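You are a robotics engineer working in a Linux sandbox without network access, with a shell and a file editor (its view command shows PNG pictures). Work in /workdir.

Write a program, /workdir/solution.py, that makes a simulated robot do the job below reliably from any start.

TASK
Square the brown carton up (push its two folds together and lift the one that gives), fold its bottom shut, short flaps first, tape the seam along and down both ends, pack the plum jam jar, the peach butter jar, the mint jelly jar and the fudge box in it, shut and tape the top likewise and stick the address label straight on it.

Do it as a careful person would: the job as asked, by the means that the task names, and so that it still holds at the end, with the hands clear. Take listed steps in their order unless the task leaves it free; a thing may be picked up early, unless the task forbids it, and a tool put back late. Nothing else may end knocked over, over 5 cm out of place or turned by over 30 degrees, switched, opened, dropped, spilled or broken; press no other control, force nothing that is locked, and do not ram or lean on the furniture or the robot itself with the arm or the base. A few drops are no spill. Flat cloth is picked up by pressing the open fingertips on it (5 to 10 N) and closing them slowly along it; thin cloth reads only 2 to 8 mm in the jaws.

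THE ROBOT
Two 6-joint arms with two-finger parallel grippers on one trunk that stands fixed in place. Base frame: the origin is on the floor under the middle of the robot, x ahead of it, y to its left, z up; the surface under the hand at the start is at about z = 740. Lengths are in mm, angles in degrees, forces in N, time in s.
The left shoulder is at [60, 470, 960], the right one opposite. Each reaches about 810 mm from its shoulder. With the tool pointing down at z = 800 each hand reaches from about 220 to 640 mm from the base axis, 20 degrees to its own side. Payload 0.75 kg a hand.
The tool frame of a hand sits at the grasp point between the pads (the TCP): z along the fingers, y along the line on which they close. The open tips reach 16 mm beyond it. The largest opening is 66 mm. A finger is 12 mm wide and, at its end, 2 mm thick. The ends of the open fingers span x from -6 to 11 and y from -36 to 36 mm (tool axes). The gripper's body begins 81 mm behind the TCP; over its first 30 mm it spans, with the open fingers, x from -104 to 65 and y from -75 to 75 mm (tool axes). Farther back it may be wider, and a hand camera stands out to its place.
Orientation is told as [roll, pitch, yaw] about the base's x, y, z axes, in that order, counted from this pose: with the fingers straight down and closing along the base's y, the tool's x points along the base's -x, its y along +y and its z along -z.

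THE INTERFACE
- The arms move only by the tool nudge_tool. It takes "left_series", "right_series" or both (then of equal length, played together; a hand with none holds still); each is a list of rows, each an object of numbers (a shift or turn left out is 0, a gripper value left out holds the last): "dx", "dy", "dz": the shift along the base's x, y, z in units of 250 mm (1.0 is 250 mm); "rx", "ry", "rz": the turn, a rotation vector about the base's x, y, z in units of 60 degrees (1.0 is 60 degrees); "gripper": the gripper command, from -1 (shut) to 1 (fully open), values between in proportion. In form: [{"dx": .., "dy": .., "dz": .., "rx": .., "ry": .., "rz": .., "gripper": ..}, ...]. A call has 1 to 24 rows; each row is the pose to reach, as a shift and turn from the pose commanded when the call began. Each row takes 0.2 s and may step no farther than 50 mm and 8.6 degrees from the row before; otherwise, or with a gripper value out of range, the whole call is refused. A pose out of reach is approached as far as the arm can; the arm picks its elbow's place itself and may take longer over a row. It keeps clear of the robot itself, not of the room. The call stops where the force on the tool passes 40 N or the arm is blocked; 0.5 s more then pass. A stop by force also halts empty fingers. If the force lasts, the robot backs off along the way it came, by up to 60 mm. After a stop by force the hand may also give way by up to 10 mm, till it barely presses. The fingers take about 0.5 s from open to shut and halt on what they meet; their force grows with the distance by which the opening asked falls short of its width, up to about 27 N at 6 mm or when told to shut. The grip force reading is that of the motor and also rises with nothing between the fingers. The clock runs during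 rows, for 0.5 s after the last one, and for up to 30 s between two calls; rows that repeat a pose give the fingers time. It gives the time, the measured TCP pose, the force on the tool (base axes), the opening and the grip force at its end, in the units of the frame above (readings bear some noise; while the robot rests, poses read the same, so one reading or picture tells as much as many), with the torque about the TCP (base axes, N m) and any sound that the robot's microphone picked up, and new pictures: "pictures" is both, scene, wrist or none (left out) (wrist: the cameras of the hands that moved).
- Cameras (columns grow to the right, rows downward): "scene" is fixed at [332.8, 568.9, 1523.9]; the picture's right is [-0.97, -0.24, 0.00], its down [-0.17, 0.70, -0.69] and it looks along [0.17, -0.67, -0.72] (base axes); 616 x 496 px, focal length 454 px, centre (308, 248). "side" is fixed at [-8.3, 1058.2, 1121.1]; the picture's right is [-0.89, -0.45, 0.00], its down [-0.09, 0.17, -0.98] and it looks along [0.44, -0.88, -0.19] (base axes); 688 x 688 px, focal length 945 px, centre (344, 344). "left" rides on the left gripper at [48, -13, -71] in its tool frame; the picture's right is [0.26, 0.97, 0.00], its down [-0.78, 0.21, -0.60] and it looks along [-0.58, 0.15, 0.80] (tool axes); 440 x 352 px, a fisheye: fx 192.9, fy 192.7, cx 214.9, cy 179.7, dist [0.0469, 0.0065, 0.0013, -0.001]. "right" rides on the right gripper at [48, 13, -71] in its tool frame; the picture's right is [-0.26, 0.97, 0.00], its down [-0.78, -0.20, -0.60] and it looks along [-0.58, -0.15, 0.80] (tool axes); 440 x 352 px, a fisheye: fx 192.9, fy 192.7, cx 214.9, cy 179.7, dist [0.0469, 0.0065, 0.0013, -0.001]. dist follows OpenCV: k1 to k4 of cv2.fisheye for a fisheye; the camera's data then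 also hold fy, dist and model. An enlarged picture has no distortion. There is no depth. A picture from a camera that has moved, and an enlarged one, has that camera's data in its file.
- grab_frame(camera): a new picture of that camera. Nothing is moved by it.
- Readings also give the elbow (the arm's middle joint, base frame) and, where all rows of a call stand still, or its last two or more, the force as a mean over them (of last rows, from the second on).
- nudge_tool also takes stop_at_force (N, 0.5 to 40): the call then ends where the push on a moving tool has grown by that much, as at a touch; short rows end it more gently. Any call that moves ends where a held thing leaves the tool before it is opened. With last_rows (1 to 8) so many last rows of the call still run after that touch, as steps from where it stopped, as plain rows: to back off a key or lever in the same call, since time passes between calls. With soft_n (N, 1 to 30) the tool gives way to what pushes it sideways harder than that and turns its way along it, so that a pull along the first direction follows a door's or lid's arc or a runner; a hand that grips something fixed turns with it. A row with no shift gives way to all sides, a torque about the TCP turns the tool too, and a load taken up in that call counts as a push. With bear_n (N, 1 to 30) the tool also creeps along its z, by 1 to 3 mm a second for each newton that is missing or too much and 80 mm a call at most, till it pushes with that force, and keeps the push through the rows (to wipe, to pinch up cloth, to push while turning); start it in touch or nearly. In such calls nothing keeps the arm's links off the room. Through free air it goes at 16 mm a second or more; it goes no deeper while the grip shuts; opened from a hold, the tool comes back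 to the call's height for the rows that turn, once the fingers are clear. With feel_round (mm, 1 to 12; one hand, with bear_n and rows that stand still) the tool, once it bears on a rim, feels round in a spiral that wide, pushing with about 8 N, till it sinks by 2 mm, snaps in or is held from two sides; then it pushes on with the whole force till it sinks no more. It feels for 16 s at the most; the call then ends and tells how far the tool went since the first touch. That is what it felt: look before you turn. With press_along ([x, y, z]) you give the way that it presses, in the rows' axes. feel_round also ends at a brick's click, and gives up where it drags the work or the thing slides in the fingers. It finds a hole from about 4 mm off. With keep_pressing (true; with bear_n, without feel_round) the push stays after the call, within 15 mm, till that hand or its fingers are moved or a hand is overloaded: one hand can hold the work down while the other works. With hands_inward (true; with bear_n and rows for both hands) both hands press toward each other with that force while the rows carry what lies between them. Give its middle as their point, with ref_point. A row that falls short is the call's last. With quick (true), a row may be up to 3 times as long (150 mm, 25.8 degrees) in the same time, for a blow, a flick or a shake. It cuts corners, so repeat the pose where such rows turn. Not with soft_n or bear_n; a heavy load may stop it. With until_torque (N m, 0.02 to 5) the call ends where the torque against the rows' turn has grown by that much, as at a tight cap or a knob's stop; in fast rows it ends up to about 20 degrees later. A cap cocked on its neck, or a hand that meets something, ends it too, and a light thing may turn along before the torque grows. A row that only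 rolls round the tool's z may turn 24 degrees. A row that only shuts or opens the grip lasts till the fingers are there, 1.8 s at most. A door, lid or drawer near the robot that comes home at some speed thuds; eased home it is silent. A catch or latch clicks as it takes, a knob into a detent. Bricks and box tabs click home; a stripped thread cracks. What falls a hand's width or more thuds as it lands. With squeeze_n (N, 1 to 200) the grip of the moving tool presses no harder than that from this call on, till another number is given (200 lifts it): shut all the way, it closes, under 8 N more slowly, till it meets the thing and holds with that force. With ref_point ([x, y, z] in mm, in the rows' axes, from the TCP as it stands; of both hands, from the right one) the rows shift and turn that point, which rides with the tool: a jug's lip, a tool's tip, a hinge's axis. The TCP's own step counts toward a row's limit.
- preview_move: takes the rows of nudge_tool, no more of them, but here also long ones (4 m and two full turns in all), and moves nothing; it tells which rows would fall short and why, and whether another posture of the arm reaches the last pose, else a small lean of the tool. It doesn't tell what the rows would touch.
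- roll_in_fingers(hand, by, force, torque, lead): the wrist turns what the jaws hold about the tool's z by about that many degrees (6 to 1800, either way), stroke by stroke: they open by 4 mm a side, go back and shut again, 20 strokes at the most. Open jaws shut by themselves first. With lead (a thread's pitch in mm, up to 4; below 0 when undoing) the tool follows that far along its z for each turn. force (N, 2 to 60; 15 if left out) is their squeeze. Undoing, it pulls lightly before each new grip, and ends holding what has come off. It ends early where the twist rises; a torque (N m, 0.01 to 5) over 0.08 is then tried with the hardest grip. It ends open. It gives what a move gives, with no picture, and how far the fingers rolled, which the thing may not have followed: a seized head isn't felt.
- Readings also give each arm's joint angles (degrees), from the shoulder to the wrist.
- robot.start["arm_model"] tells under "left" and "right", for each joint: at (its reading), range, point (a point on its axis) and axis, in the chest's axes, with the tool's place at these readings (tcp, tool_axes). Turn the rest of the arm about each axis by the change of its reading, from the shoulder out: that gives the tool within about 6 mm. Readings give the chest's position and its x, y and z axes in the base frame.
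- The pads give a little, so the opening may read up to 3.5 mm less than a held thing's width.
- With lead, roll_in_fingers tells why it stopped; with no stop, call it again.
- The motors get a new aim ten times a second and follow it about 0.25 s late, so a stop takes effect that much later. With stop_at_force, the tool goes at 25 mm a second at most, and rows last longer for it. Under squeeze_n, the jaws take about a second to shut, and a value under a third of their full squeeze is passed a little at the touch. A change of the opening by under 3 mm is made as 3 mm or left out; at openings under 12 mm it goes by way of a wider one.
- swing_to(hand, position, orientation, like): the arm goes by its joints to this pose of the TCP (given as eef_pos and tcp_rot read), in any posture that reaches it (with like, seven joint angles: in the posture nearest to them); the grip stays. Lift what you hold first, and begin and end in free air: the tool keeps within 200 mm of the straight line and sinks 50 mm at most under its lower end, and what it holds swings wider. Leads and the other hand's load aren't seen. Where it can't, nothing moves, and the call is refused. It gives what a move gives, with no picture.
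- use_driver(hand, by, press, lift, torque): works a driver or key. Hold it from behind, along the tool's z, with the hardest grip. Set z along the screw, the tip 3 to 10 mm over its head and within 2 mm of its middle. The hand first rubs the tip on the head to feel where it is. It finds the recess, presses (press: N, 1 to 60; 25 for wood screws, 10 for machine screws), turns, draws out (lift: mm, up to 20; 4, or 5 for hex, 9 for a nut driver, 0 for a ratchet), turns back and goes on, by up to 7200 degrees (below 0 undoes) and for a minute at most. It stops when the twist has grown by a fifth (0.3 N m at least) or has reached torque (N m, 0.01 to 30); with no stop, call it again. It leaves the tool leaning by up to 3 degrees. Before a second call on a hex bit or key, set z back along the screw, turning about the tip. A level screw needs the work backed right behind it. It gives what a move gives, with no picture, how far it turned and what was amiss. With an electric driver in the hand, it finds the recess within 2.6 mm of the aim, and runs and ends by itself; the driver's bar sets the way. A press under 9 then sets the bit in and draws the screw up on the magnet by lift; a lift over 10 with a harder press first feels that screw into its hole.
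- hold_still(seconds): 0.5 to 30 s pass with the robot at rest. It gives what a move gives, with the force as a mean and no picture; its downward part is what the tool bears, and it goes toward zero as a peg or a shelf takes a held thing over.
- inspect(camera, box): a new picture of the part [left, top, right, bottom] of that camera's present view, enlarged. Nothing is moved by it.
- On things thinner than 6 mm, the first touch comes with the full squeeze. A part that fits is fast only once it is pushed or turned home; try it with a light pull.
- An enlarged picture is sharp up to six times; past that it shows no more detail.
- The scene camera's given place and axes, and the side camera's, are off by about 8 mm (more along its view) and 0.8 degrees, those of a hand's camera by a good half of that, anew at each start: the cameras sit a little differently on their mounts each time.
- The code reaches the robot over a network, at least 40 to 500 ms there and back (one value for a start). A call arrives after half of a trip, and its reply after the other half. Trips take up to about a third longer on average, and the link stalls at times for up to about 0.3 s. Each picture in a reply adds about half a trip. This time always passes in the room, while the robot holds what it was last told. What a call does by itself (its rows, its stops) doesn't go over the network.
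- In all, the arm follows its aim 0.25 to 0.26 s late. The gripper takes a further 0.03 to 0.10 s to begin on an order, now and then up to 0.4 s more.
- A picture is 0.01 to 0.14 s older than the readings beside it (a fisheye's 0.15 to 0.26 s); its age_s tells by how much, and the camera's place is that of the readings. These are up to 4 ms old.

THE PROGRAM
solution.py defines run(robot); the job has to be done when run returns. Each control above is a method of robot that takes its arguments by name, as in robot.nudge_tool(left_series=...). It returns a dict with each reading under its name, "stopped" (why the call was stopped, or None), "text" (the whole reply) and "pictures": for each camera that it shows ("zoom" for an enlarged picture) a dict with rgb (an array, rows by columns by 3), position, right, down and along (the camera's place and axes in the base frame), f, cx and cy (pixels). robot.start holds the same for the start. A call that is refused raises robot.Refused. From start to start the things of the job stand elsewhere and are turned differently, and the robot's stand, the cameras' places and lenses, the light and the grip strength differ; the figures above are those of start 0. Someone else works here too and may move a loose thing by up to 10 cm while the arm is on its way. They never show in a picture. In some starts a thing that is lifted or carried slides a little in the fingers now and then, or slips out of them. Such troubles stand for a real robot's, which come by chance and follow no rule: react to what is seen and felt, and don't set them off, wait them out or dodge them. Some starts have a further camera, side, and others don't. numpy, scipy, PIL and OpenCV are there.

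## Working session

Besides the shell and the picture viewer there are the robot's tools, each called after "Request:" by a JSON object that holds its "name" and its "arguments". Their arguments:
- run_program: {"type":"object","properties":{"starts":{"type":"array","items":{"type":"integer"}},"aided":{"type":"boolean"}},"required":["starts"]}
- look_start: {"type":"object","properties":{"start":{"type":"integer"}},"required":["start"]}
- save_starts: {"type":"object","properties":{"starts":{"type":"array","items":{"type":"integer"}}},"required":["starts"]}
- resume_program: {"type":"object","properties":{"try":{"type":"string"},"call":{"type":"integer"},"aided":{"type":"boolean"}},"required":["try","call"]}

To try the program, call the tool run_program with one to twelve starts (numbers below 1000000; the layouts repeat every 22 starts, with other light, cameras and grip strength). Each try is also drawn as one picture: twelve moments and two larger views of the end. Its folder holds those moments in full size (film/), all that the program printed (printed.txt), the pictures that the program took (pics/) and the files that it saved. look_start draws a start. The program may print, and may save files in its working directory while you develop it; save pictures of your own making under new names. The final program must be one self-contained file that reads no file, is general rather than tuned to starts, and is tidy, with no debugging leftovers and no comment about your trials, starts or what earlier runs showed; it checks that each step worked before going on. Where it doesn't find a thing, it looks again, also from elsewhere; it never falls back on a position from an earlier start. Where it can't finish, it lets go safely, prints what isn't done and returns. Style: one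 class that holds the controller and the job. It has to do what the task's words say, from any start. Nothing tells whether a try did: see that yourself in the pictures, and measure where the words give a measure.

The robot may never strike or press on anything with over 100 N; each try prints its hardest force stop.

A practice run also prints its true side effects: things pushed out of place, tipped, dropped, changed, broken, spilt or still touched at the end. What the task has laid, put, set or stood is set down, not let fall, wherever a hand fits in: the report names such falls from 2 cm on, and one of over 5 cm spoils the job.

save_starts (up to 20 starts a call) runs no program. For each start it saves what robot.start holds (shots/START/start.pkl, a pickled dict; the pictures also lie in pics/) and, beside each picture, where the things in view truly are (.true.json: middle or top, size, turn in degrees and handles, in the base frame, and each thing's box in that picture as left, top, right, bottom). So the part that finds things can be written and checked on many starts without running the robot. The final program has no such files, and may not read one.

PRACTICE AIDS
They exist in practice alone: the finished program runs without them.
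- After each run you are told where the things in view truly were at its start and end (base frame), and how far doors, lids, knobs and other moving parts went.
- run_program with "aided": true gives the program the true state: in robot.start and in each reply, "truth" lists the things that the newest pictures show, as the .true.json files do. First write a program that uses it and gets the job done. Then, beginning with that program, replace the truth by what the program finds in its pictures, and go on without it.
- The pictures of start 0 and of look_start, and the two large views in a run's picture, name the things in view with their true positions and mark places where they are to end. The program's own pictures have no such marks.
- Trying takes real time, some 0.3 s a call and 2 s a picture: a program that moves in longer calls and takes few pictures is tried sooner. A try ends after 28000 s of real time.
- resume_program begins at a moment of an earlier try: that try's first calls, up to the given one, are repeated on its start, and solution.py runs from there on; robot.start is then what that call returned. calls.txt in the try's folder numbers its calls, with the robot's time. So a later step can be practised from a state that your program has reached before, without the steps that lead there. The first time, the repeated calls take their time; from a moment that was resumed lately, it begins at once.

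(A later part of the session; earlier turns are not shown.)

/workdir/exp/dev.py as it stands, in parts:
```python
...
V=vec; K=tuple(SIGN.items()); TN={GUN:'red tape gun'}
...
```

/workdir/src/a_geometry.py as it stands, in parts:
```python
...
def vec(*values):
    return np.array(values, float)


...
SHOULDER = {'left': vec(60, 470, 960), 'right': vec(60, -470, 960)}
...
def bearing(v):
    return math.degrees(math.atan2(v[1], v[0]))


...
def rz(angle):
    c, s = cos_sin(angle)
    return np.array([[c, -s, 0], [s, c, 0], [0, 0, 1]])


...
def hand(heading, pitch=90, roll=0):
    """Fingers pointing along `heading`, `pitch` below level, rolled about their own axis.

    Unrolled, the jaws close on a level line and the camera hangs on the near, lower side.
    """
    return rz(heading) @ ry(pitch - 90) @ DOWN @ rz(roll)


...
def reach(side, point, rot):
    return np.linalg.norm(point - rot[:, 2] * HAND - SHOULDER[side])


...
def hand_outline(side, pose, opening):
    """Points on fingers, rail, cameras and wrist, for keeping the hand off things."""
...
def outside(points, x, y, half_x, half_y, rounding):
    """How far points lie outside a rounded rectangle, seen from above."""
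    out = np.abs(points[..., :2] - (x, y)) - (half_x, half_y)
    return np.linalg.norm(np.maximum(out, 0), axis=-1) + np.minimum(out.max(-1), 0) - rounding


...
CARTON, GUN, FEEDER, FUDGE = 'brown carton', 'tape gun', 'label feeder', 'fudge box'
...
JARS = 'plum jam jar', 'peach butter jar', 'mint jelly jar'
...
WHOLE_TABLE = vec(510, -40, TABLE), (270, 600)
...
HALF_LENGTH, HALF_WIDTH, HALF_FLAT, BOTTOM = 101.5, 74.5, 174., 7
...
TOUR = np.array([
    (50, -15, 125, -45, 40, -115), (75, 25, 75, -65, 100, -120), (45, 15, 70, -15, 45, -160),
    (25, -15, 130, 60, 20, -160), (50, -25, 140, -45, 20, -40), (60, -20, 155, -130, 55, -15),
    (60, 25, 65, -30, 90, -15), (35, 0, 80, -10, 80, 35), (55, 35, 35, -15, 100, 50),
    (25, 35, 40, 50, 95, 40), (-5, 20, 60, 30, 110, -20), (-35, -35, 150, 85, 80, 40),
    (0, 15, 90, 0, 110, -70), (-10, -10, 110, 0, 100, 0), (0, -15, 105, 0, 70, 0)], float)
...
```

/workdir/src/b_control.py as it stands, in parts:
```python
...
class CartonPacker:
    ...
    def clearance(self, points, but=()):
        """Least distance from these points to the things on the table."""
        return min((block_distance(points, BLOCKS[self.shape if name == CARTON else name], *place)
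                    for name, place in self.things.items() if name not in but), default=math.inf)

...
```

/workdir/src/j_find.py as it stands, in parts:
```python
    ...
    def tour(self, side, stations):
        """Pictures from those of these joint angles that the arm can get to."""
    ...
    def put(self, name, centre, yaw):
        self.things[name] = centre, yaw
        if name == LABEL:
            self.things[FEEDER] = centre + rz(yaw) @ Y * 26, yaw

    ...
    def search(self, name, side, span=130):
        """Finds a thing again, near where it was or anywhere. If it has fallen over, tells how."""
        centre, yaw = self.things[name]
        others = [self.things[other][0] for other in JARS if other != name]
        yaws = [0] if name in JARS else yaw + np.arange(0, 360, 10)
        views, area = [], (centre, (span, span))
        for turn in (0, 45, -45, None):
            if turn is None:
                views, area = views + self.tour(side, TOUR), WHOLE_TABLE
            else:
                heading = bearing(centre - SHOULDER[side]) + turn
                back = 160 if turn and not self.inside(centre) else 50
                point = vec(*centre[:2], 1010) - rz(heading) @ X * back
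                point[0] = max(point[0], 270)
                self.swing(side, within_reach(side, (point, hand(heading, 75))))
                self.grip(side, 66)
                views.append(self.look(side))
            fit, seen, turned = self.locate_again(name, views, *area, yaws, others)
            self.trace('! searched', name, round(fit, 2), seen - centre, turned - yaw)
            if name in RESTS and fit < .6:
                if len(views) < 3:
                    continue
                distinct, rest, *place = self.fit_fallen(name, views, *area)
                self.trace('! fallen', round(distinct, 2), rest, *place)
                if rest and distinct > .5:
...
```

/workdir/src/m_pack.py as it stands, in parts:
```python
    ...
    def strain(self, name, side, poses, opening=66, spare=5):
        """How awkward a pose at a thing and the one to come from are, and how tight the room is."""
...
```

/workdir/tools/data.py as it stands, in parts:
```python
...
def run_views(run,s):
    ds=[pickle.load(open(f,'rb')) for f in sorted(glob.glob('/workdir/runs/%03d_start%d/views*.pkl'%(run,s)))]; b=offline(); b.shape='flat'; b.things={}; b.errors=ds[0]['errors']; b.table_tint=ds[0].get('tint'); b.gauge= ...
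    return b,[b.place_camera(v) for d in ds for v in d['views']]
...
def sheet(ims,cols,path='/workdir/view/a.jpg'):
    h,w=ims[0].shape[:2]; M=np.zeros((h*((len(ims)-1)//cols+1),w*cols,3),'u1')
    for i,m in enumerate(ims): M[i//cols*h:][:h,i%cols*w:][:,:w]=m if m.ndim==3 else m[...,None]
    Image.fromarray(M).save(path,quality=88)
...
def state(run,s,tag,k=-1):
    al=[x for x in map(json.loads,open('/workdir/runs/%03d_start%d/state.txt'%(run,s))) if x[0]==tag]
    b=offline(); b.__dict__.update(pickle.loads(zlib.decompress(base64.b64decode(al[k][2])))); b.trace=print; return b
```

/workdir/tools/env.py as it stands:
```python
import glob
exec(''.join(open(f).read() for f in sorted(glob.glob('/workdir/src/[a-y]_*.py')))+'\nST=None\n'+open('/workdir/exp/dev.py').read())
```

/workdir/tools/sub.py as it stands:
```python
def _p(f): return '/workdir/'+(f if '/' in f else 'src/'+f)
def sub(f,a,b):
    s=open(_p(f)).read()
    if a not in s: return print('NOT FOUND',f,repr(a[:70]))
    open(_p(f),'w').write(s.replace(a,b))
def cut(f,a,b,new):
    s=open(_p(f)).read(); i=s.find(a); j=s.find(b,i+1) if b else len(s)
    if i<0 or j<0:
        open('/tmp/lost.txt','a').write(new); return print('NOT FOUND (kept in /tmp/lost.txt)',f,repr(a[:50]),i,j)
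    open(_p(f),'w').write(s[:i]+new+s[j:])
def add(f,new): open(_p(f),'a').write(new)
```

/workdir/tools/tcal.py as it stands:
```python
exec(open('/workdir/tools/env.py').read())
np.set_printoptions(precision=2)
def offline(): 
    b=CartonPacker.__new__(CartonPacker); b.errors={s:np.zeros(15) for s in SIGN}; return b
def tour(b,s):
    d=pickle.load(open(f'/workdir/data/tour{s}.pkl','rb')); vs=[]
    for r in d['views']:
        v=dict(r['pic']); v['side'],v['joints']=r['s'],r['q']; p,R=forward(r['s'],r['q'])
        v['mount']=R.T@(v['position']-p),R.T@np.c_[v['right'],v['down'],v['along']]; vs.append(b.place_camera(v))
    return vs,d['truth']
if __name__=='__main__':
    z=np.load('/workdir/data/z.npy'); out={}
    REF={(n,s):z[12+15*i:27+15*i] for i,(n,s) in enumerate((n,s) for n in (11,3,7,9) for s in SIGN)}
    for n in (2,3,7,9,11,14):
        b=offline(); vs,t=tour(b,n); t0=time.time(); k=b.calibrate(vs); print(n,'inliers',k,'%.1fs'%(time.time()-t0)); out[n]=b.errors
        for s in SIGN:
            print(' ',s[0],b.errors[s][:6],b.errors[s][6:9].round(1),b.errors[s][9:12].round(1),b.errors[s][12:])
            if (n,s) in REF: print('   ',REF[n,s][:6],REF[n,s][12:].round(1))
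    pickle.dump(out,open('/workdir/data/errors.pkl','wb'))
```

Request:
{"name": "resume_program", "arguments": {"try": "107_start216", "call": 382, "aided": true}}

```text
start 216: the program ran to its end; ended at 723 s after 108 calls; force stops 0; side effects: none; picture: runs/113_start216/film.png
truly, at the start (base frame, mm): brown carton middle [369.0, -97.0, 742.0], turned -62.0 degrees; plum jam jar middle [616.0, -104.0, 773.0], turned -114.0 degrees; brown carton inside top [332.0, -117.0, 816.0], turned -62.0 degrees; peach butter jar middle [512.0, 355.0, 773.0], turned 9.0 degrees; mint jelly jar middle [433.0, -595.0, 773.0], turned 84.0 degrees; fudge box middle [649.0, -278.0, 760.0], turned 35.0 degrees; address label middle [453.0, 209.0, 815.0], turned -119.0 degrees; label feeder middle [476.0, 196.0, 777.0], turned -119.0 degrees; brown carton left top flap middle [428.0, -35.0, 748.0], turned to 0.0 degrees (shut 90.0, open 0.0); brown carton left wall middle [356.0, -73.0, 748.0], turned to 2.0 degrees (shut 90.0, open 0.0); brown carton back bottom flap middle [363.0, -265.0, 751.0], turned to 0.0 degrees (shut 90.0, open 0.0); brown carton front top flap middle [444.0, -57.0, 742.0], turned to 0.0 degrees (shut 90.0, open 0.0); brown carton back wall middle [438.0, -225.0, 751.0], turned to 178.0 degrees (shut 90.0, open 0.0); red tape gun middle [439.0, -413.0, 769.0], turned 6.0 degrees; brown carton left bottom flap middle [285.0, -111.0, 748.0], turned to 0.0 degrees (shut 90.0, open 0.0); brown carton back top flap middle [513.0, -185.0, 751.0], turned to 0.0 degrees (shut 90.0, open 0.0)
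truly, at the end (base frame, mm): brown carton middle [405.0, -101.0, 790.0], turned 165.0 degrees; plum jam jar middle [369.0, 28.0, 780.0], turned -56.0 degrees; peach butter jar middle [360.0, -55.0, 780.0], turned -135.0 degrees; mint jelly jar middle [433.0, -595.0, 773.0], turned 84.0 degrees; fudge box middle [649.0, -278.0, 760.0], turned 35.0 degrees; address label middle [453.0, 217.0, 815.0], turned -124.0 degrees; brown carton front top flap middle [405.0, -101.0, 875.0], turned to -0.4 degrees (shut 90.0, open 0.0); brown carton back top flap middle [439.0, 45.0, 875.0], turned to -1.5 degrees (shut 90.0, open 0.0); brown carton right top flap middle [323.0, -3.0, 871.0], turned to -0.0 degrees (shut 90.0, open 0.0); brown carton left top flap middle [520.0, -54.0, 871.0], turned to 0.1 degrees (shut 90.0, open 0.0); brown carton back wall middle [439.0, 44.0, 790.0], turned to 91.6 degrees (shut 90.0, open 0.0); brown carton right wall middle [323.0, -3.0, 790.0], turned to 88.4 degrees (shut 90.0, open 0.0); label feeder middle [475.0, 203.0, 777.0], turned -124.0 degrees; brown carton right bottom flap middle [359.0, -11.0, 745.0], turned to 89.7 degrees (shut 90.0, open 0.0); brown carton back bottom flap middle [430.0, 8.0, 742.0], turned to 90.0 degrees (shut 90.0, open 0.0); brown carton left wall middle [521.0, -54.0, 790.0], turned to 88.4 degrees (shut 90.0, open 0.0)
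truly, parts that move: brown carton left top flap turns from 90 (shut) to 0 (open) degrees: 0 at the start, 0 to 0.1 on the way, 0.1 at the end; brown carton left wall turns from 90 (shut) to 0 (open) degrees: 2 at the start, 2 to 88.4 on the way, 88.4 at the end; brown carton back bottom flap turns from 90 (shut) to 0 (open) degrees: 0 at the start, 0 to 90 on the way, 90 at the end; brown carton front top flap turns from 90 (shut) to 0 (open) degrees: 0 at the start, -0.4 to 0.3 on the way, -0.4 at the end; brown carton back wall turns from 90 (shut) to 0 (open) degrees: 178 at the start, 91.6 to 178 on the way, 91.6 at the end; brown carton left bottom flap turns from 90 (shut) to 0 (open) degrees: 0 at the start, 0 to 93.5 on the way, 93.3 at the end; brown carton back top flap turns from 90 (shut) to 0 (open) degrees: 0 at the start, -3.4 to 0.5 on the way, -1.5 at the end; brown carton right top flap turns from 90 (shut) to 0 (open) degrees: -0 at the start, -0 to -0 on the way, -0 at the end
```

Request:
{"name": "resume_program", "arguments": {"try": "107_start215", "call": 368, "aided": true}}

```text
start 215: the program ran to its end; ended at 754 s after 84 calls; force stops 0; side effects: none; picture: runs/114_start215/film.png
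truly, at the start (base frame, mm): brown carton middle [416.0, -11.0, 742.0], turned -99.0 degrees; plum jam jar middle [640.0, 378.0, 773.0], turned 106.0 degrees; brown carton inside top [374.0, -4.0, 816.0], turned -99.0 degrees; peach butter jar middle [503.0, 162.0, 773.0], turned 83.0 degrees; mint jelly jar middle [651.0, -199.0, 773.0], turned 123.0 degrees; fudge box middle [685.0, -422.0, 760.0], turned 43.0 degrees; address label middle [403.0, 290.0, 815.0], turned -95.0 degrees; label feeder middle [429.0, 288.0, 777.0], turned -95.0 degrees; brown carton left bottom flap middle [340.0, 29.0, 748.0], turned to 0.0 degrees (shut 90.0, open 0.0); brown carton front bottom flap middle [332.0, 3.0, 742.0], turned to 0.0 degrees (shut 90.0, open 0.0); brown carton left wall middle [420.0, 16.0, 748.0], turned to 2.0 degrees (shut 90.0, open 0.0); brown carton left top flap middle [500.0, 3.0, 748.0], turned to 0.0 degrees (shut 90.0, open 0.0); brown carton front top flap middle [499.0, -25.0, 742.0], turned to 0.0 degrees (shut 90.0, open 0.0); red tape gun middle [439.0, -363.0, 769.0], turned 6.0 degrees; brown carton back bottom flap middle [308.0, -140.0, 751.0], turned to 0.0 degrees (shut 90.0, open 0.0); brown carton back wall middle [392.0, -154.0, 751.0], turned to 178.0 degrees (shut 90.0, open 0.0)
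truly, at the end (base frame, mm): brown carton middle [331.0, -110.0, 790.0], turned 139.0 degrees; plum jam jar middle [344.0, -84.0, 782.0], turned 27.0 degrees; brown carton inside top [379.0, -53.0, 748.0], turned 139.0 degrees; peach butter jar middle [580.0, 277.0, 773.0], turned -171.0 degrees; mint jelly jar middle [651.0, -199.0, 773.0], turned 123.0 degrees; fudge box middle [685.0, -422.0, 760.0], turned 43.0 degrees; address label middle [403.0, 290.0, 815.0], turned -96.0 degrees; brown carton right top flap middle [301.0, 14.0, 871.0], turned to -1.0 degrees (shut 90.0, open 0.0); brown carton front top flap middle [331.0, -110.0, 875.0], turned to 0.0 degrees (shut 90.0, open 0.0); brown carton back top flap middle [426.0, 4.0, 875.0], turned to 1.1 degrees (shut 90.0, open 0.0); brown carton left top flap middle [456.0, -119.0, 871.0], turned to 0.2 degrees (shut 90.0, open 0.0); brown carton right wall middle [301.0, 14.0, 790.0], turned to 89.0 degrees (shut 90.0, open 0.0); brown carton back wall middle [426.0, 5.0, 790.0], turned to 91.0 degrees (shut 90.0, open 0.0); brown carton left wall middle [456.0, -119.0, 790.0], turned to 89.0 degrees (shut 90.0, open 0.0); brown carton right bottom flap middle [329.0, -10.0, 750.0], turned to 96.2 degrees (shut 90.0, open 0.0); brown carton front bottom flap middle [355.0, -82.0, 742.0], turned to 90.9 degrees (shut 90.0, open 0.0)
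truly, parts that move: brown carton left bottom flap turns from 90 (shut) to 0 (open) degrees: 0 at the start, 0 to 105.7 on the way, 101.5 at the end; brown carton front bottom flap turns from 90 (shut) to 0 (open) degrees: 0 at the start, 0 to 91.1 on the way, 90.9 at the end; brown carton left wall turns from 90 (shut) to 0 (open) degrees: 2 at the start, 2 to 89 on the way, 89 at the end; brown carton left top flap turns from 90 (shut) to 0 (open) degrees: 0 at the start, 0 to 0.2 on the way, 0.2 at the end; brown carton front top flap turns from 90 (shut) to 0 (open) degrees: 0 at the start, 0 to 0 on the way, 0 at the end; brown carton back bottom flap turns from 90 (shut) to 0 (open) degrees: 0 at the start, 0 to 90.8 on the way, 90.7 at the end; brown carton back wall turns from 90 (shut) to 0 (open) degrees: 178 at the start, 91 to 178 on the way, 91 at the end; brown carton back top flap turns from 90 (shut) to 0 (open) degrees: 1.1 at the start, 1.1 to 1.1 on the way, 1.1 at the end
```

Request:
{"name": "resume_program", "arguments": {"try": "107_start212", "call": 516, "aided": true}}

```text
start 212: the program ran to its end; ended at 877 s after 66 calls; force stops 0; side effects: none; picture: runs/115_start212/film.png
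truly, at the start (base frame, mm): brown carton middle [386.0, 21.0, 742.0], turned 20.0 degrees; plum jam jar middle [642.0, 171.0, 773.0], turned -117.0 degrees; brown carton inside top [400.0, -19.0, 816.0], turned 20.0 degrees; peach butter jar middle [588.0, 284.0, 773.0], turned 141.0 degrees; mint jelly jar middle [664.0, -423.0, 773.0], turned -89.0 degrees; fudge box middle [474.0, -163.0, 760.0], turned 59.0 degrees; address label middle [354.0, 247.0, 815.0], turned -72.0 degrees; label feeder middle [379.0, 255.0, 777.0], turned -72.0 degrees; brown carton left top flap middle [332.0, 88.0, 748.0], turned to 0.0 degrees (shut 90.0, open 0.0); brown carton front top flap middle [357.0, 101.0, 742.0], turned to 0.0 degrees (shut 90.0, open 0.0); brown carton left bottom flap middle [387.0, -65.0, 748.0], turned to 0.0 degrees (shut 90.0, open 0.0); brown carton left wall middle [360.0, 11.0, 748.0], turned to 2.0 degrees (shut 90.0, open 0.0); brown carton back top flap middle [493.0, 150.0, 751.0], turned to 0.0 degrees (shut 90.0, open 0.0); brown carton front bottom flap middle [415.0, -59.0, 742.0], turned to 0.0 degrees (shut 90.0, open 0.0); brown carton right top flap middle [521.0, 155.0, 744.0], turned to -0.0 degrees (shut 90.0, open 0.0); brown carton back wall middle [522.0, 70.0, 751.0], turned to 178.0 degrees (shut 90.0, open 0.0)
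truly, at the end (base frame, mm): brown carton middle [379.0, -96.0, 790.0], turned 156.0 degrees; plum jam jar middle [339.0, -42.0, 780.0], turned 97.0 degrees; brown carton inside top [409.0, -29.0, 748.0], turned 156.0 degrees; peach butter jar middle [402.0, -64.0, 778.0], turned 47.0 degrees; mint jelly jar middle [664.0, -423.0, 773.0], turned -89.0 degrees; fudge box middle [605.0, -537.0, 760.0], turned 15.0 degrees; address label middle [354.0, 247.0, 815.0], turned -72.0 degrees; red tape gun middle [445.0, -372.0, 769.0], turned 1.0 degrees; label feeder middle [379.0, 255.0, 777.0], turned -72.0 degrees; brown carton front top flap middle [378.0, -97.0, 875.0], turned to -0.8 degrees (shut 90.0, open 0.0)
truly, parts that move: brown carton left top flap turns from 90 (shut) to 0 (open) degrees: 0 at the start, 0 to 0.4 on the way, 0.2 at the end; brown carton front top flap turns from 90 (shut) to 0 (open) degrees: 0 at the start, -1.3 to 3.8 on the way, -0.8 at the end; brown carton left bottom flap turns from 90 (shut) to 0 (open) degrees: 0 at the start, -0.1 to 171.2 on the way, 89.7 at the end; brown carton left wall turns from 90 (shut) to 0 (open) degrees: 2 at the start, 2 to 135 on the way, 87.4 at the end; brown carton back top flap turns from 90 (shut) to 0 (open) degrees: 0 at the start, -0.3 to 3.5 on the way, 0.8 at the end; brown carton front bottom flap turns from 90 (shut) to 0 (open) degrees: 0 at the start, 0 to 90.6 on the way, 89.9 at the end; brown carton right top flap turns from 90 (shut) to 0 (open) degrees: -0 at the start, -0.1 to -0 on the way, 0 at the end; brown carton back wall turns from 90 (shut) to 0 (open) degrees: 178 at the start, 45 to 178 on the way, 92.6 at the end
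```

```bash
cd /workdir && for r in 113_start216 114_start215 115_start212; do echo "## $r"; grep -v 'hardest press\|searched\|^err\|! seen' runs/$r/log.txt | sed 's/| [lr] e.*//' | cut -c1-130 | head -18; done
```

```text
## 113_start216
! carton upright [407. -40.6 -22.3 -0.4] [ 4. -2. -2. 4.] 0.8
! rescue left 103.33713134637978 [ 0.5 -2. -9.8] [-2.5 9.4 -2.1] [ 0.2 -0.1 -1. ] [580. 320. 740.]
! MISHAP the peach butter jar was not gripped
! carton upright [420.2 -32.3 -16.4 -0.9] [ 2. 1. -2. 2.] 0.82
! rescue left 104.16637616972142 [ 0.5 -2. -9.8] [-2.5 9.4 -2.1] [ 0.2 -0.1 -1. ] [580. 320. 740.]
down T [572. 323. 773.] -33.0 0 
! carton upright [422.4 -27. -14.1 -0.8] [ 1. 1. -3. 4.] 0.82
picked peach butter jar -45.0 0 
in 
down 
! carton upright [422.4 -26.7 -14. -0.6] [ 2. 0. -2. 3.] 0.81
END (443.3333333333333, -411.6666666666667) [360.0, -55.0, 780.0] -135.0 0
## 114_start215
! carton upright [385.5 -56.9 -39.7 -0.4] [ 4. -2. -0. 2.] 0.85
! fallen 0.74 lying [417.1 67.6 766. ] 87.4521335604498
! rescue left 65.20947612327683 [-2.4 -5.2 -8.2] [-1. 8.5 -5.1] [-0. -0.8 -0.5] [600. 440. 740.]
down T [601. 442. 773.] 138.0 1 
! carton upright [385.8 -57.1 -40.2 -0.6] [ 4. -0. 1. 2.] 0.87
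picked plum jam jar -30.0 0 
in 
down 
! carton upright [380.7 -50.5 -40.7 -0.6] [4. 0. 0. 2.] 0.87
END (441.6666666666667, -360.0) [344.0, -84.0, 782.0] 27.0 19
## 115_start212
! carton upright [406.4 -30. -24. -1.3] [ 4. -3. 1. 3.] 0.84
! fallen 0.21 None [372.8 6.6 780. ] -0.5815509021110756
! fallen 0.49 lying [770.8 -22.9 766. ] 142.05858823882386
FAILED Unfinished('the peach butter jar was not found again') shape=='upright' and b.find_carton('upright'); b.snap('scene'); log(
```

```bash
cd /workdir && cat > /tmp/e.py <<'P'
exec(open('/workdir/tools/sub.py').read())
cut('j_find.py',"        views, area = [], (centre, (span, span))\n","                point[0] = max(point[0], 270)",'''        views, area = [], (centre, (span, span))
        stations = [(centre, 0, 50), (centre, 45, 160), (centre, -45, 160), None]
        if self.shape == 'upright':
            stations.insert(1, (self.things[CARTON][0], 0, -50))
        for station in stations:
            if station is None:
                views, area = views + self.tour(side, TOUR), WHOLE_TABLE
            else:
                target, turn, back = station
                heading = bearing(target - SHOULDER[side]) + turn
                point = vec(*target[:2], 1010) - rz(heading) @ X * back
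''')
P
python3 /tmp/e.py; ./rs 107/212:lostpeac 107/216:lostpeac 107/217:lostpeac 107/215:lostplum 107/213:lostfudg 107/218:lostplum+-1; grep -h 'err.*true.*plum\[' runs/08[68]*/log.txt runs/106*/log.txt | grep -o '\(plum\|peac\|mint\|fudg\)\[[^]]*\][0-9]*' | sed 's/\[.*\]/ /' | awk '{print ($2==""?0:$2)}' | sort -n | uniq -c | tr '\n' ' '
```

```text
212:lostpeac 516; 216:lostpeac 382; 217:lostpeac 458; 215:lostplum 368; 213:lostfudg 737; 218:lostplum 524;     437 0      40 1      17 2      11 3      15 4      61 5       2 7 
```

Request:
{"name": "resume_program", "arguments": {"try": "107_start212", "call": 516, "aided": true}}

```text
start 212: the program ran to its end; ended at 883 s after 70 calls; force stops 0; side effects: none; picture: runs/116_start212/film.png
truly, at the start (base frame, mm): brown carton middle [386.0, 21.0, 742.0], turned 20.0 degrees; plum jam jar middle [642.0, 171.0, 773.0], turned -117.0 degrees; brown carton inside top [400.0, -19.0, 816.0], turned 20.0 degrees; peach butter jar middle [588.0, 284.0, 773.0], turned 141.0 degrees; mint jelly jar middle [664.0, -423.0, 773.0], turned -89.0 degrees; fudge box middle [474.0, -163.0, 760.0], turned 59.0 degrees; address label middle [354.0, 247.0, 815.0], turned -72.0 degrees; label feeder middle [379.0, 255.0, 777.0], turned -72.0 degrees; brown carton left top flap middle [332.0, 88.0, 748.0], turned to 0.0 degrees (shut 90.0, open 0.0); brown carton front top flap middle [357.0, 101.0, 742.0], turned to 0.0 degrees (shut 90.0, open 0.0); brown carton left bottom flap middle [387.0, -65.0, 748.0], turned to 0.0 degrees (shut 90.0, open 0.0); brown carton left wall middle [360.0, 11.0, 748.0], turned to 2.0 degrees (shut 90.0, open 0.0); brown carton back top flap middle [493.0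, 150.0, 751.0], turned to 0.0 degrees (shut 90.0, open 0.0); brown carton front bottom flap middle [415.0, -59.0, 742.0], turned to 0.0 degrees (shut 90.0, open 0.0); brown carton right top flap middle [521.0, 155.0, 744.0], turned to -0.0 degrees (shut 90.0, open 0.0); brown carton back wall middle [522.0, 70.0, 751.0], turned to 178.0 degrees (shut 90.0, open 0.0)
truly, at the end (base frame, mm): brown carton middle [379.0, -96.0, 790.0], turned 156.0 degrees; plum jam jar middle [339.0, -42.0, 780.0], turned 97.0 degrees; brown carton inside top [409.0, -29.0, 748.0], turned 156.0 degrees; peach butter jar middle [402.0, -64.0, 778.0], turned 47.0 degrees; mint jelly jar middle [664.0, -423.0, 773.0], turned -89.0 degrees; fudge box middle [605.0, -537.0, 760.0], turned 15.0 degrees; address label middle [354.0, 247.0, 815.0], turned -72.0 degrees; red tape gun middle [445.0, -372.0, 769.0], turned 1.0 degrees; label feeder middle [379.0, 255.0, 777.0], turned -72.0 degrees; brown carton front top flap middle [378.0, -97.0, 875.0], turned to -0.8 degrees (shut 90.0, open 0.0)
truly, parts that move: brown carton left top flap turns from 90 (shut) to 0 (open) degrees: 0 at the start, 0 to 0.2 on the way, 0.2 at the end; brown carton front top flap turns from 90 (shut) to 0 (open) degrees: 0 at the start, -0.8 to 0 on the way, -0.8 at the end; brown carton left bottom flap turns from 90 (shut) to 0 (open) degrees: 0 at the start, 0 to 89.7 on the way, 89.7 at the end; brown carton left wall turns from 90 (shut) to 0 (open) degrees: 2 at the start, 2 to 87.4 on the way, 87.4 at the end; brown carton back top flap turns from 90 (shut) to 0 (open) degrees: 0 at the start, 0 to 0.8 on the way, 0.8 at the end; brown carton front bottom flap turns from 90 (shut) to 0 (open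) degrees: 0 at the start, 0 to 89.9 on the way, 89.9 at the end; brown carton right top flap turns from 90 (shut) to 0 (open) degrees: -0 at the start, -0 to -0 on the way, 0 at the end; brown carton back wall turns from 90 (shut) to 0 (open) degrees: 178 at the start, 92.6 to 178 on the way, 92.6 at the end
```

Request:
{"name": "resume_program", "arguments": {"try": "107_start217", "call": 458, "aided": true}}

```text
start 217: the program ran to its end; ended at 1036 s after 156 calls; force stops 0; side effects: parcel peach was dropped, not set down; picture: runs/117_start217/film.png
truly, at the start (base frame, mm): brown carton middle [401.0, 107.0, 742.0], turned -75.0 degrees; plum jam jar middle [608.0, 142.0, 773.0], turned 15.0 degrees; brown carton inside top [361.0, 96.0, 816.0], turned -75.0 degrees; peach butter jar middle [497.0, 286.0, 773.0], turned -42.0 degrees; mint jelly jar middle [686.0, -239.0, 773.0], turned 56.0 degrees; fudge box middle [423.0, -390.0, 760.0], turned 13.0 degrees; address label middle [453.0, 482.0, 815.0], turned -127.0 degrees; brown carton left wall middle [394.0, 134.0, 748.0], turned to 2.0 degrees (shut 90.0, open 0.0); brown carton left top flap middle [473.0, 155.0, 748.0], turned to 0.0 degrees (shut 90.0, open 0.0); brown carton left bottom flap middle [316.0, 113.0, 748.0], turned to 0.0 degrees (shut 90.0, open 0.0); brown carton front top flap middle [484.0, 129.0, 742.0], turned to 0.0 degrees (shut 90.0, open 0.0); brown carton front bottom flap middle [319.0, 85.0, 742.0], turned to 0.0 degrees (shut 90.0, open 0.0); brown carton back bottom flap middle [357.0, -55.0, 751.0], turned to 0.0 degrees (shut 90.0, open 0.0); label feeder middle [473.0, 466.0, 777.0], turned -127.0 degrees; brown carton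 back wall middle [439.0, -33.0, 751.0], turned to 178.0 degrees (shut 90.0, open 0.0); red tape gun middle [439.0, -213.0, 769.0], turned 6.0 degrees
truly, at the end (base frame, mm): brown carton middle [365.0, -95.0, 790.0], turned 152.0 degrees; plum jam jar middle [321.0, -29.0, 781.0], turned -119.0 degrees; brown carton inside top [399.0, -29.0, 749.0], turned 152.0 degrees; peach butter jar middle [388.0, -60.0, 771.0], turned 108.0 degrees; mint jelly jar middle [686.0, -239.0, 773.0], turned 56.0 degrees; fudge box middle [423.0, -390.0, 760.0], turned 13.0 degrees; address label middle [453.0, 482.0, 815.0], turned -127.0 degrees; label feeder middle [473.0, 466.0, 777.0], turned -127.0 degrees; red tape gun middle [441.0, -210.0, 769.0], turned 6.0 degrees; brown carton front top flap middle [364.0, -96.0, 875.0], turned to -0.3 degrees (shut 90.0, open 0.0); brown carton left top flap middle [487.0, -75.0, 872.0], turned to 0.1 degrees (shut 90.0, open 0.0)
truly, parts that move: brown carton left wall turns from 90 (shut) to 0 (open) degrees: 2 at the start, 2 to 135 on the way, 88 at the end; brown carton left top flap turns from 90 (shut) to 0 (open) degrees: 0 at the start, 0 to 0.2 on the way, 0.1 at the end; brown carton left bottom flap turns from 90 (shut) to 0 (open) degrees: 0 at the start, -0.3 to 172 on the way, 89.9 at the end; brown carton front top flap turns from 90 (shut) to 0 (open) degrees: 0 at the start, -0.4 to 3.4 on the way, -0.3 at the end; brown carton front bottom flap turns from 90 (shut) to 0 (open) degrees: 0 at the start, 0 to 90.9 on the way, 89.4 at the end; brown carton back bottom flap turns from 90 (shut) to 0 (open) degrees: 0 at the start, -0.8 to 90.8 on the way, 90.2 at the end; brown carton back wall turns from 90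 (shut) to 0 (open) degrees: 178 at the start, 45 to 178 on the way, 92 at the end; brown carton back top flap turns from 90 (shut) to 0 (open) degrees: 0 at the start, -0.7 to 3.3 on the way, -0.5 at the end
```

Request:
{"name": "resume_program", "arguments": {"try": "107_start213", "call": 737, "aided": true}}

```text
start 213: the program ran to its end; ended at 1239 s after 55 calls; force stops 0; side effects: none; picture: runs/118_start213/film.png
truly, at the start (base frame, mm): brown carton middle [475.0, -2.0, 742.0], turned -109.0 degrees; plum jam jar middle [561.0, 210.0, 773.0], turned 69.0 degrees; brown carton inside top [435.0, 12.0, 816.0], turned -109.0 degrees; peach butter jar middle [651.0, -87.0, 773.0], turned -65.0 degrees; mint jelly jar middle [329.0, -549.0, 773.0], turned -86.0 degrees; fudge box middle [643.0, -213.0, 760.0], turned 41.0 degrees; address label middle [326.0, 241.0, 815.0], turned -86.0 degrees; label feeder middle [352.0, 243.0, 777.0], turned -86.0 degrees; brown carton left bottom flap middle [407.0, 50.0, 748.0], turned to 0.0 degrees (shut 90.0, open 0.0); brown carton front bottom flap middle [394.0, 25.0, 742.0], turned to 0.0 degrees (shut 90.0, open 0.0); brown carton left wall middle [484.0, 25.0, 748.0], turned to 2.0 degrees (shut 90.0, open 0.0); brown carton right bottom flap middle [343.0, -139.0, 744.0], turned to -0.0 degrees (shut 90.0, open 0.0); brown carton back bottom flap middle [348.0, -112.0, 751.0], turned to 0.0 degrees (shut 90.0, open 0.0); brown carton back wall middle [429.0, -139.0, 751.0], turned to 178.0 degrees (shut 90.0, open 0.0); brown carton back top flap middle [510.0, -166.0, 751.0], turned to 0.0 degrees (shut 90.0, open 0.0); brown carton left top flap middle [561.0, -1.0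, 748.0], turned to 0.0 degrees (shut 90.0, open 0.0)
truly, at the end (base frame, mm): brown carton middle [377.0, -97.0, 790.0], turned 156.0 degrees; plum jam jar middle [346.0, -44.0, 780.0], turned -95.0 degrees; brown carton inside top [408.0, -29.0, 748.0], turned 156.0 degrees; peach butter jar middle [364.0, 35.0, 780.0], turned -63.0 degrees; mint jelly jar middle [489.0, -22.0, 780.0], turned -117.0 degrees; fudge box middle [418.0, -10.0, 764.0], turned 65.0 degrees; address label middle [327.0, 242.0, 815.0], turned -85.0 degrees; brown carton front top flap middle [378.0, -96.0, 875.0], turned to 1.4 degrees (shut 90.0, open 0.0); brown carton right top flap middle [314.0, 13.0, 871.0], turned to -0.4 degrees (shut 90.0, open 0.0); brown carton back top flap middle [438.0, 40.0, 875.0], turned to -1.2 degrees (shut 90.0, open 0.0); brown carton left top flap middle [500.0, -71.0, 871.0], turned to 0.1 degrees (shut 90.0, open 0.0); brown carton right wall middle [315.0, 13.0, 790.0], turned to 89.4 degrees (shut 90.0, open 0.0); label feeder middle [353.0, 244.0, 777.0], turned -85.0 degrees; brown carton back wall middle [438.0, 39.0, 790.0], turned to 90.6 degrees (shut 90.0, open 0.0); brown carton left wall middle [500.0, -71.0, 790.0], turned to 89.4 degrees (shut 90.0, open 0.0); brown carton front bottom flap middle [393.0, -63.0, 742.0], turned to 90.3 degrees (shut 90.0, open 0.0)
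truly, parts that move: brown carton left bottom flap turns from 90 (shut) to 0 (open) degrees: 0 at the start, 0 to 167.6 on the way, 90 at the end; brown carton front bottom flap turns from 90 (shut) to 0 (open) degrees: 0 at the start, 0 to 91.2 on the way, 90.3 at the end; brown carton left wall turns from 90 (shut) to 0 (open) degrees: 2 at the start, 2 to 135 on the way, 89.4 at the end; brown carton right bottom flap turns from 90 (shut) to 0 (open) degrees: -0 at the start, -2.7 to 166.2 on the way, 90 at the end; brown carton back bottom flap turns from 90 (shut) to 0 (open) degrees: 0 at the start, -0.1 to 90.7 on the way, 90 at the end; brown carton back wall turns from 90 (shut) to 0 (open) degrees: 178 at the start, 45 to 178 on the way, 90.6 at the end; brown carton back top flap turns from 90 (shut) to 0 (open) degrees: 0 at the start, -2.8 to 3.4 on the way, -1.2 at the end; brown carton left top flap turns from 90 (shut) to 0 (open) degrees: 0 at the start, 0 to 0.1 on the way, 0.1 at the end
```

```bash
cd /workdir && for r in 116_start212 117_start217 118_start213; do echo "## $r"; grep -v 'hardest press\|searched\|^err\|! seen' runs/$r/log.txt | sed 's/| [lr] e.*//' | cut -c1-130 | head -18; done
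```

```text
## 116_start212
! carton upright [406.1 -29.4 -24. -1.7] [ 4. -3. 1. 2.] 0.84
! fallen 0.09 lying [475.1 27.8 766. ] -117.0806038331038
! fallen 0.09 lying [474.3 28.5 766. ] -113.41893165083621
! fallen 0.43 lying [772.2 -21.7 766. ] 143.58729080598414
FAILED Unfinished('the peach butter jar was not found again') shape=='upright' and b.find_carton('upright'); b.snap('scene'); log(
## 117_start217
! carton upright [412.2 -14.7 -22.5 -0.4] [ 4. -2. 1. -1.] 0.84
! fallen 0.18 None [456.9 65.6 780. ] -35.134661034325006
! fallen 0.2 None [451.7 77.1 773. ] -56.09724081743411
! rescue left 115.11259490039653 [-0. -2.1 -9.8] [ 0. 9.8 -2.1] [ 0.2 -0.1 -1. ] [580. 280. 740.]
! MISHAP the peach butter jar was not gripped
! carton upright [403.1 -25.1 -27.4 -0.8] [ 3. -1. 1. 0.] 0.87
! fallen 0.28 None [486. 40.3 780. ] -66.79047228727745
! fallen 0.23 None [444.7 -48.5 780. ] -36.09137235549167
! fallen 0.17 flipped [ 465.7 -205.1 773. ] -16.88265301368665
FAILED Unfinished('the peach butter jar was not found again') shape=='upright' and b.find_carton('upright'); b.snap('scene'); log(
## 118_start213
! carton upright [411.7 -26.4 -24.7 -0.2] [ 2. 2. -1. 3.] 0.74
! carton upright [411.5 -26.5 -24.7 -0. ] [ 2. 2. -1. 4.] 0.74
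picked fudge box 53.0 0 
in 
down 
! carton upright [411.6 -25.9 -24.5 0.1] [ 3. 2. -0. 3.] 0.74
END (445.0, -410.0) [418.0, -10.0, 764.0] 65.0 180
```

```bash
cd /workdir; grep 'searched' runs/116_start212/log.txt runs/117_start217/log.txt | cut -d: -f2- | cut -c1-70 | head -9; cat > /tmp/v.py <<'P'
exec(open('/workdir/tools/env.py').read()); exec(open('/workdir/tools/data.py').read())
ims=[]
b,vs=run_views(116,212); ims+=[v['rgb'] for v in vs if v['by']=='search'][:3]
b,vs=run_views(117,217); ims+=[v['rgb'] for v in vs if v['by']=='search'][:3]
sheet(ims,3)
P
python3 /tmp/v.py; ls runs/117_start217/film; grep -n 'nudge\|swing' runs/117_start217/calls.txt | tail -3
```

```text
! searched peach butter jar 0.27 [ 29. 26. -20.5] 0
! searched peach butter jar 0.25 [ 43. 12. -20.5] 0
! searched peach butter jar 0.24 [ 42. 12. -20.5] 0
! searched peach butter jar 0.28 [-159. -160. -20.5] 0
! searched peach butter jar 0.4 [-12.6 12.5 -20.5] 0
! searched peach butter jar 0.26 [-116. 138. -163.2] 0
! searched peach butter jar 0.3 [-113. 150. -163.2] 0
! searched peach butter jar 0.32 [-165. -167. -163.2] 0
! searched peach butter jar 0.41 [ 1. 3. -163.2] 0
00_0s.png
01_39s.png
02_74s.png
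03_110s.png
04_181s.png
05_253s.png
06_388s.png
07_540s.png
08_706s.png
09_826s.png
10_965s.png
11_1036s.png
605:605 1014.2 s swing_to
608:608 1017.7 s swing_to
611:611 1021.0 s swing_to
```

View /workdir/view/a.jpg

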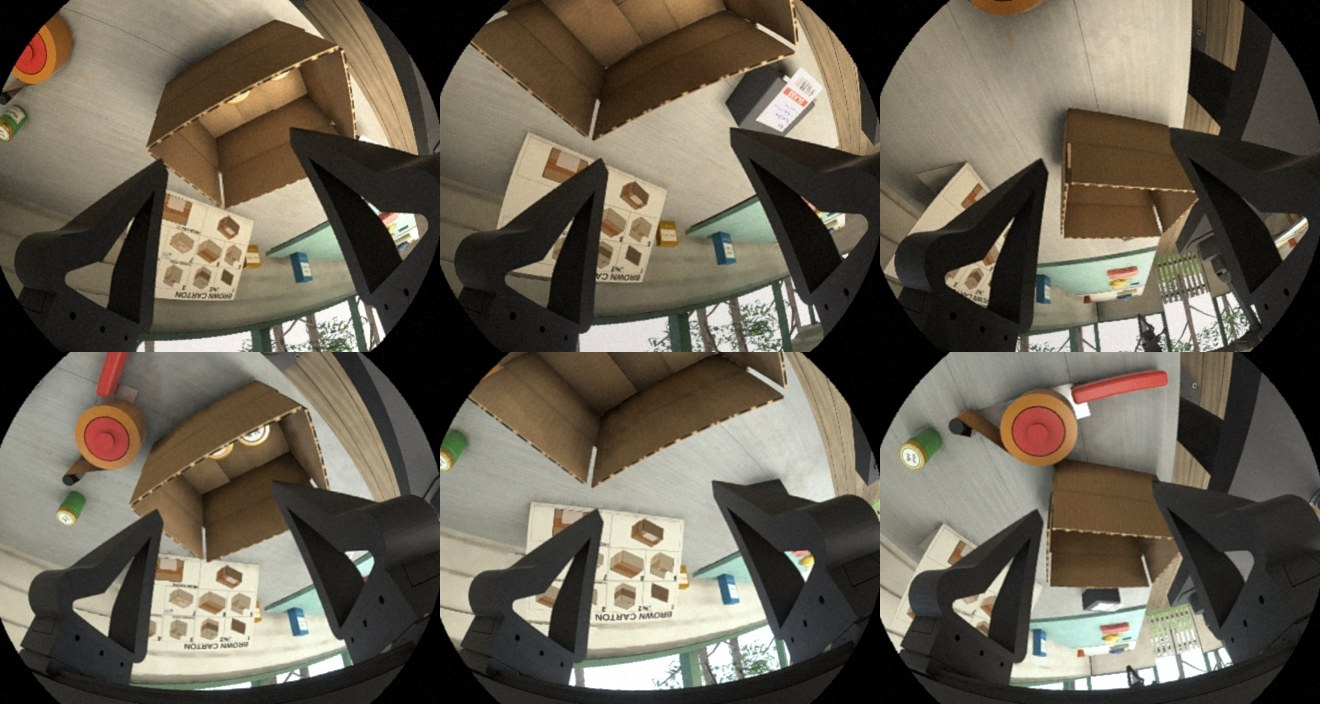

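```bash
cd /workdir && cat > /tmp/v.py <<'P'
exec(open('/workdir/tools/env.py').read()); exec(open('/workdir/tools/data.py').read())
b=state(107,217,'lostpeac',0); name=JARS[1]; b.things[CARTON]=V(412.2,-14.7,840),-22.5; side='left'
def poses(centre, axes, pitch, roll,up=13):
    rot = axes @ hand(0, pitch, roll)
    point = centre + axes[:, 2] * up - rot[:, 2] * 8
    return (point, rot), (point - 45 * rot[:, 2], rot)
for y in (-37,-15,0):
  centre=b.things[CARTON][0]+rz(-22.5)@V(4,y,-60); b.put(name,centre,0)
  for p,up in itertools.product((62,70,78,86),(13,22)):
    take=poses(centre, rz(-112.5), p,0,up)
    o=np.vstack([hand_outline(side,p,66) for p in take])
    local = (o - b.things[CARTON][0]) @ rz(b.things[CARTON][1]); w=np.maximum(-outside(local, 0, 0, HALF_LENGTH, HALF_WIDTH, 0) + local[:, 2].clip(0) / 4, local[:, 2] - 74)
    print(y,p,up,'%.0f'%b.strain(name,side,take),'room %.0f'%b.clearance(o,[name,CARTON]),'wall %.0f'%w.min(),w.argmin()//(len(o)//2),local[w.argmin()].round(),round(reach(side,*take[0])))
P
python3 /tmp/v.py
```

```text
-37 62 13 87 room 2 wall 3 1 [-24.  80.  35.] 574
-37 62 22 86 room 3 wall 5 1 [-24.  80.  44.] 574
-37 70 13 91 room 1 wall 7 0 [ 25. -97.  81.] 586
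-37 70 22 84 room 3 wall 16 0 [ 25. -97.  90.] 587
-37 78 13 inf room 3 wall -2 0 [  25. -114.   72.] 600
-37 78 22 inf room 3 wall 7 0 [  25. -114.   81.] 601
-37 86 13 inf room 3 wall -14 0 [  25. -130.   60.] 616
-37 86 22 inf room 3 wall -5 0 [  25. -130.   69.] 617
-15 62 13 139 room 5 wall -19 1 [-24. 102.  35.] 564
-15 62 22 130 room 5 wall -17 1 [-24. 102.  44.] 565
-15 70 13 73 room 5 wall -2 1 [ 6. 90. 50.] 576
-15 70 22 73 room 5 wall -0 1 [ 6. 90. 59.] 577
-15 78 13 71 room 6 wall 0 0 [ 25. -92.  72.] 590
-15 78 22 inf room 6 wall 7 0 [ 25. -92.  81.] 590
-15 86 13 inf room 6 wall -14 0 [  25. -108.   60.] 604
-15 86 22 inf room 6 wall -5 0 [  25. -108.   69.] 605
0 62 13 199 room 12 wall -34 1 [-24. 117.  35.] 558
0 62 22 185 room 14 wall -30 1 [-24. 117.  44.] 559
0 70 13 133 room 11 wall -17 1 [  6. 105.  50.] 570
0 70 22 122 room 14 wall -15 1 [-24. 105.  59.] 570
0 78 13 67 room 10 wall -1 0 [-24.  81.  20.] 582
0 78 22 58 room 15 wall 1 0 [-24.  81.  29.] 583
0 86 13 inf room 8 wall -3 0 [ 25. -93.  60.] 597
0 86 22 inf room 15 wall -1 0 [ 25. -93.  69.] 597
```

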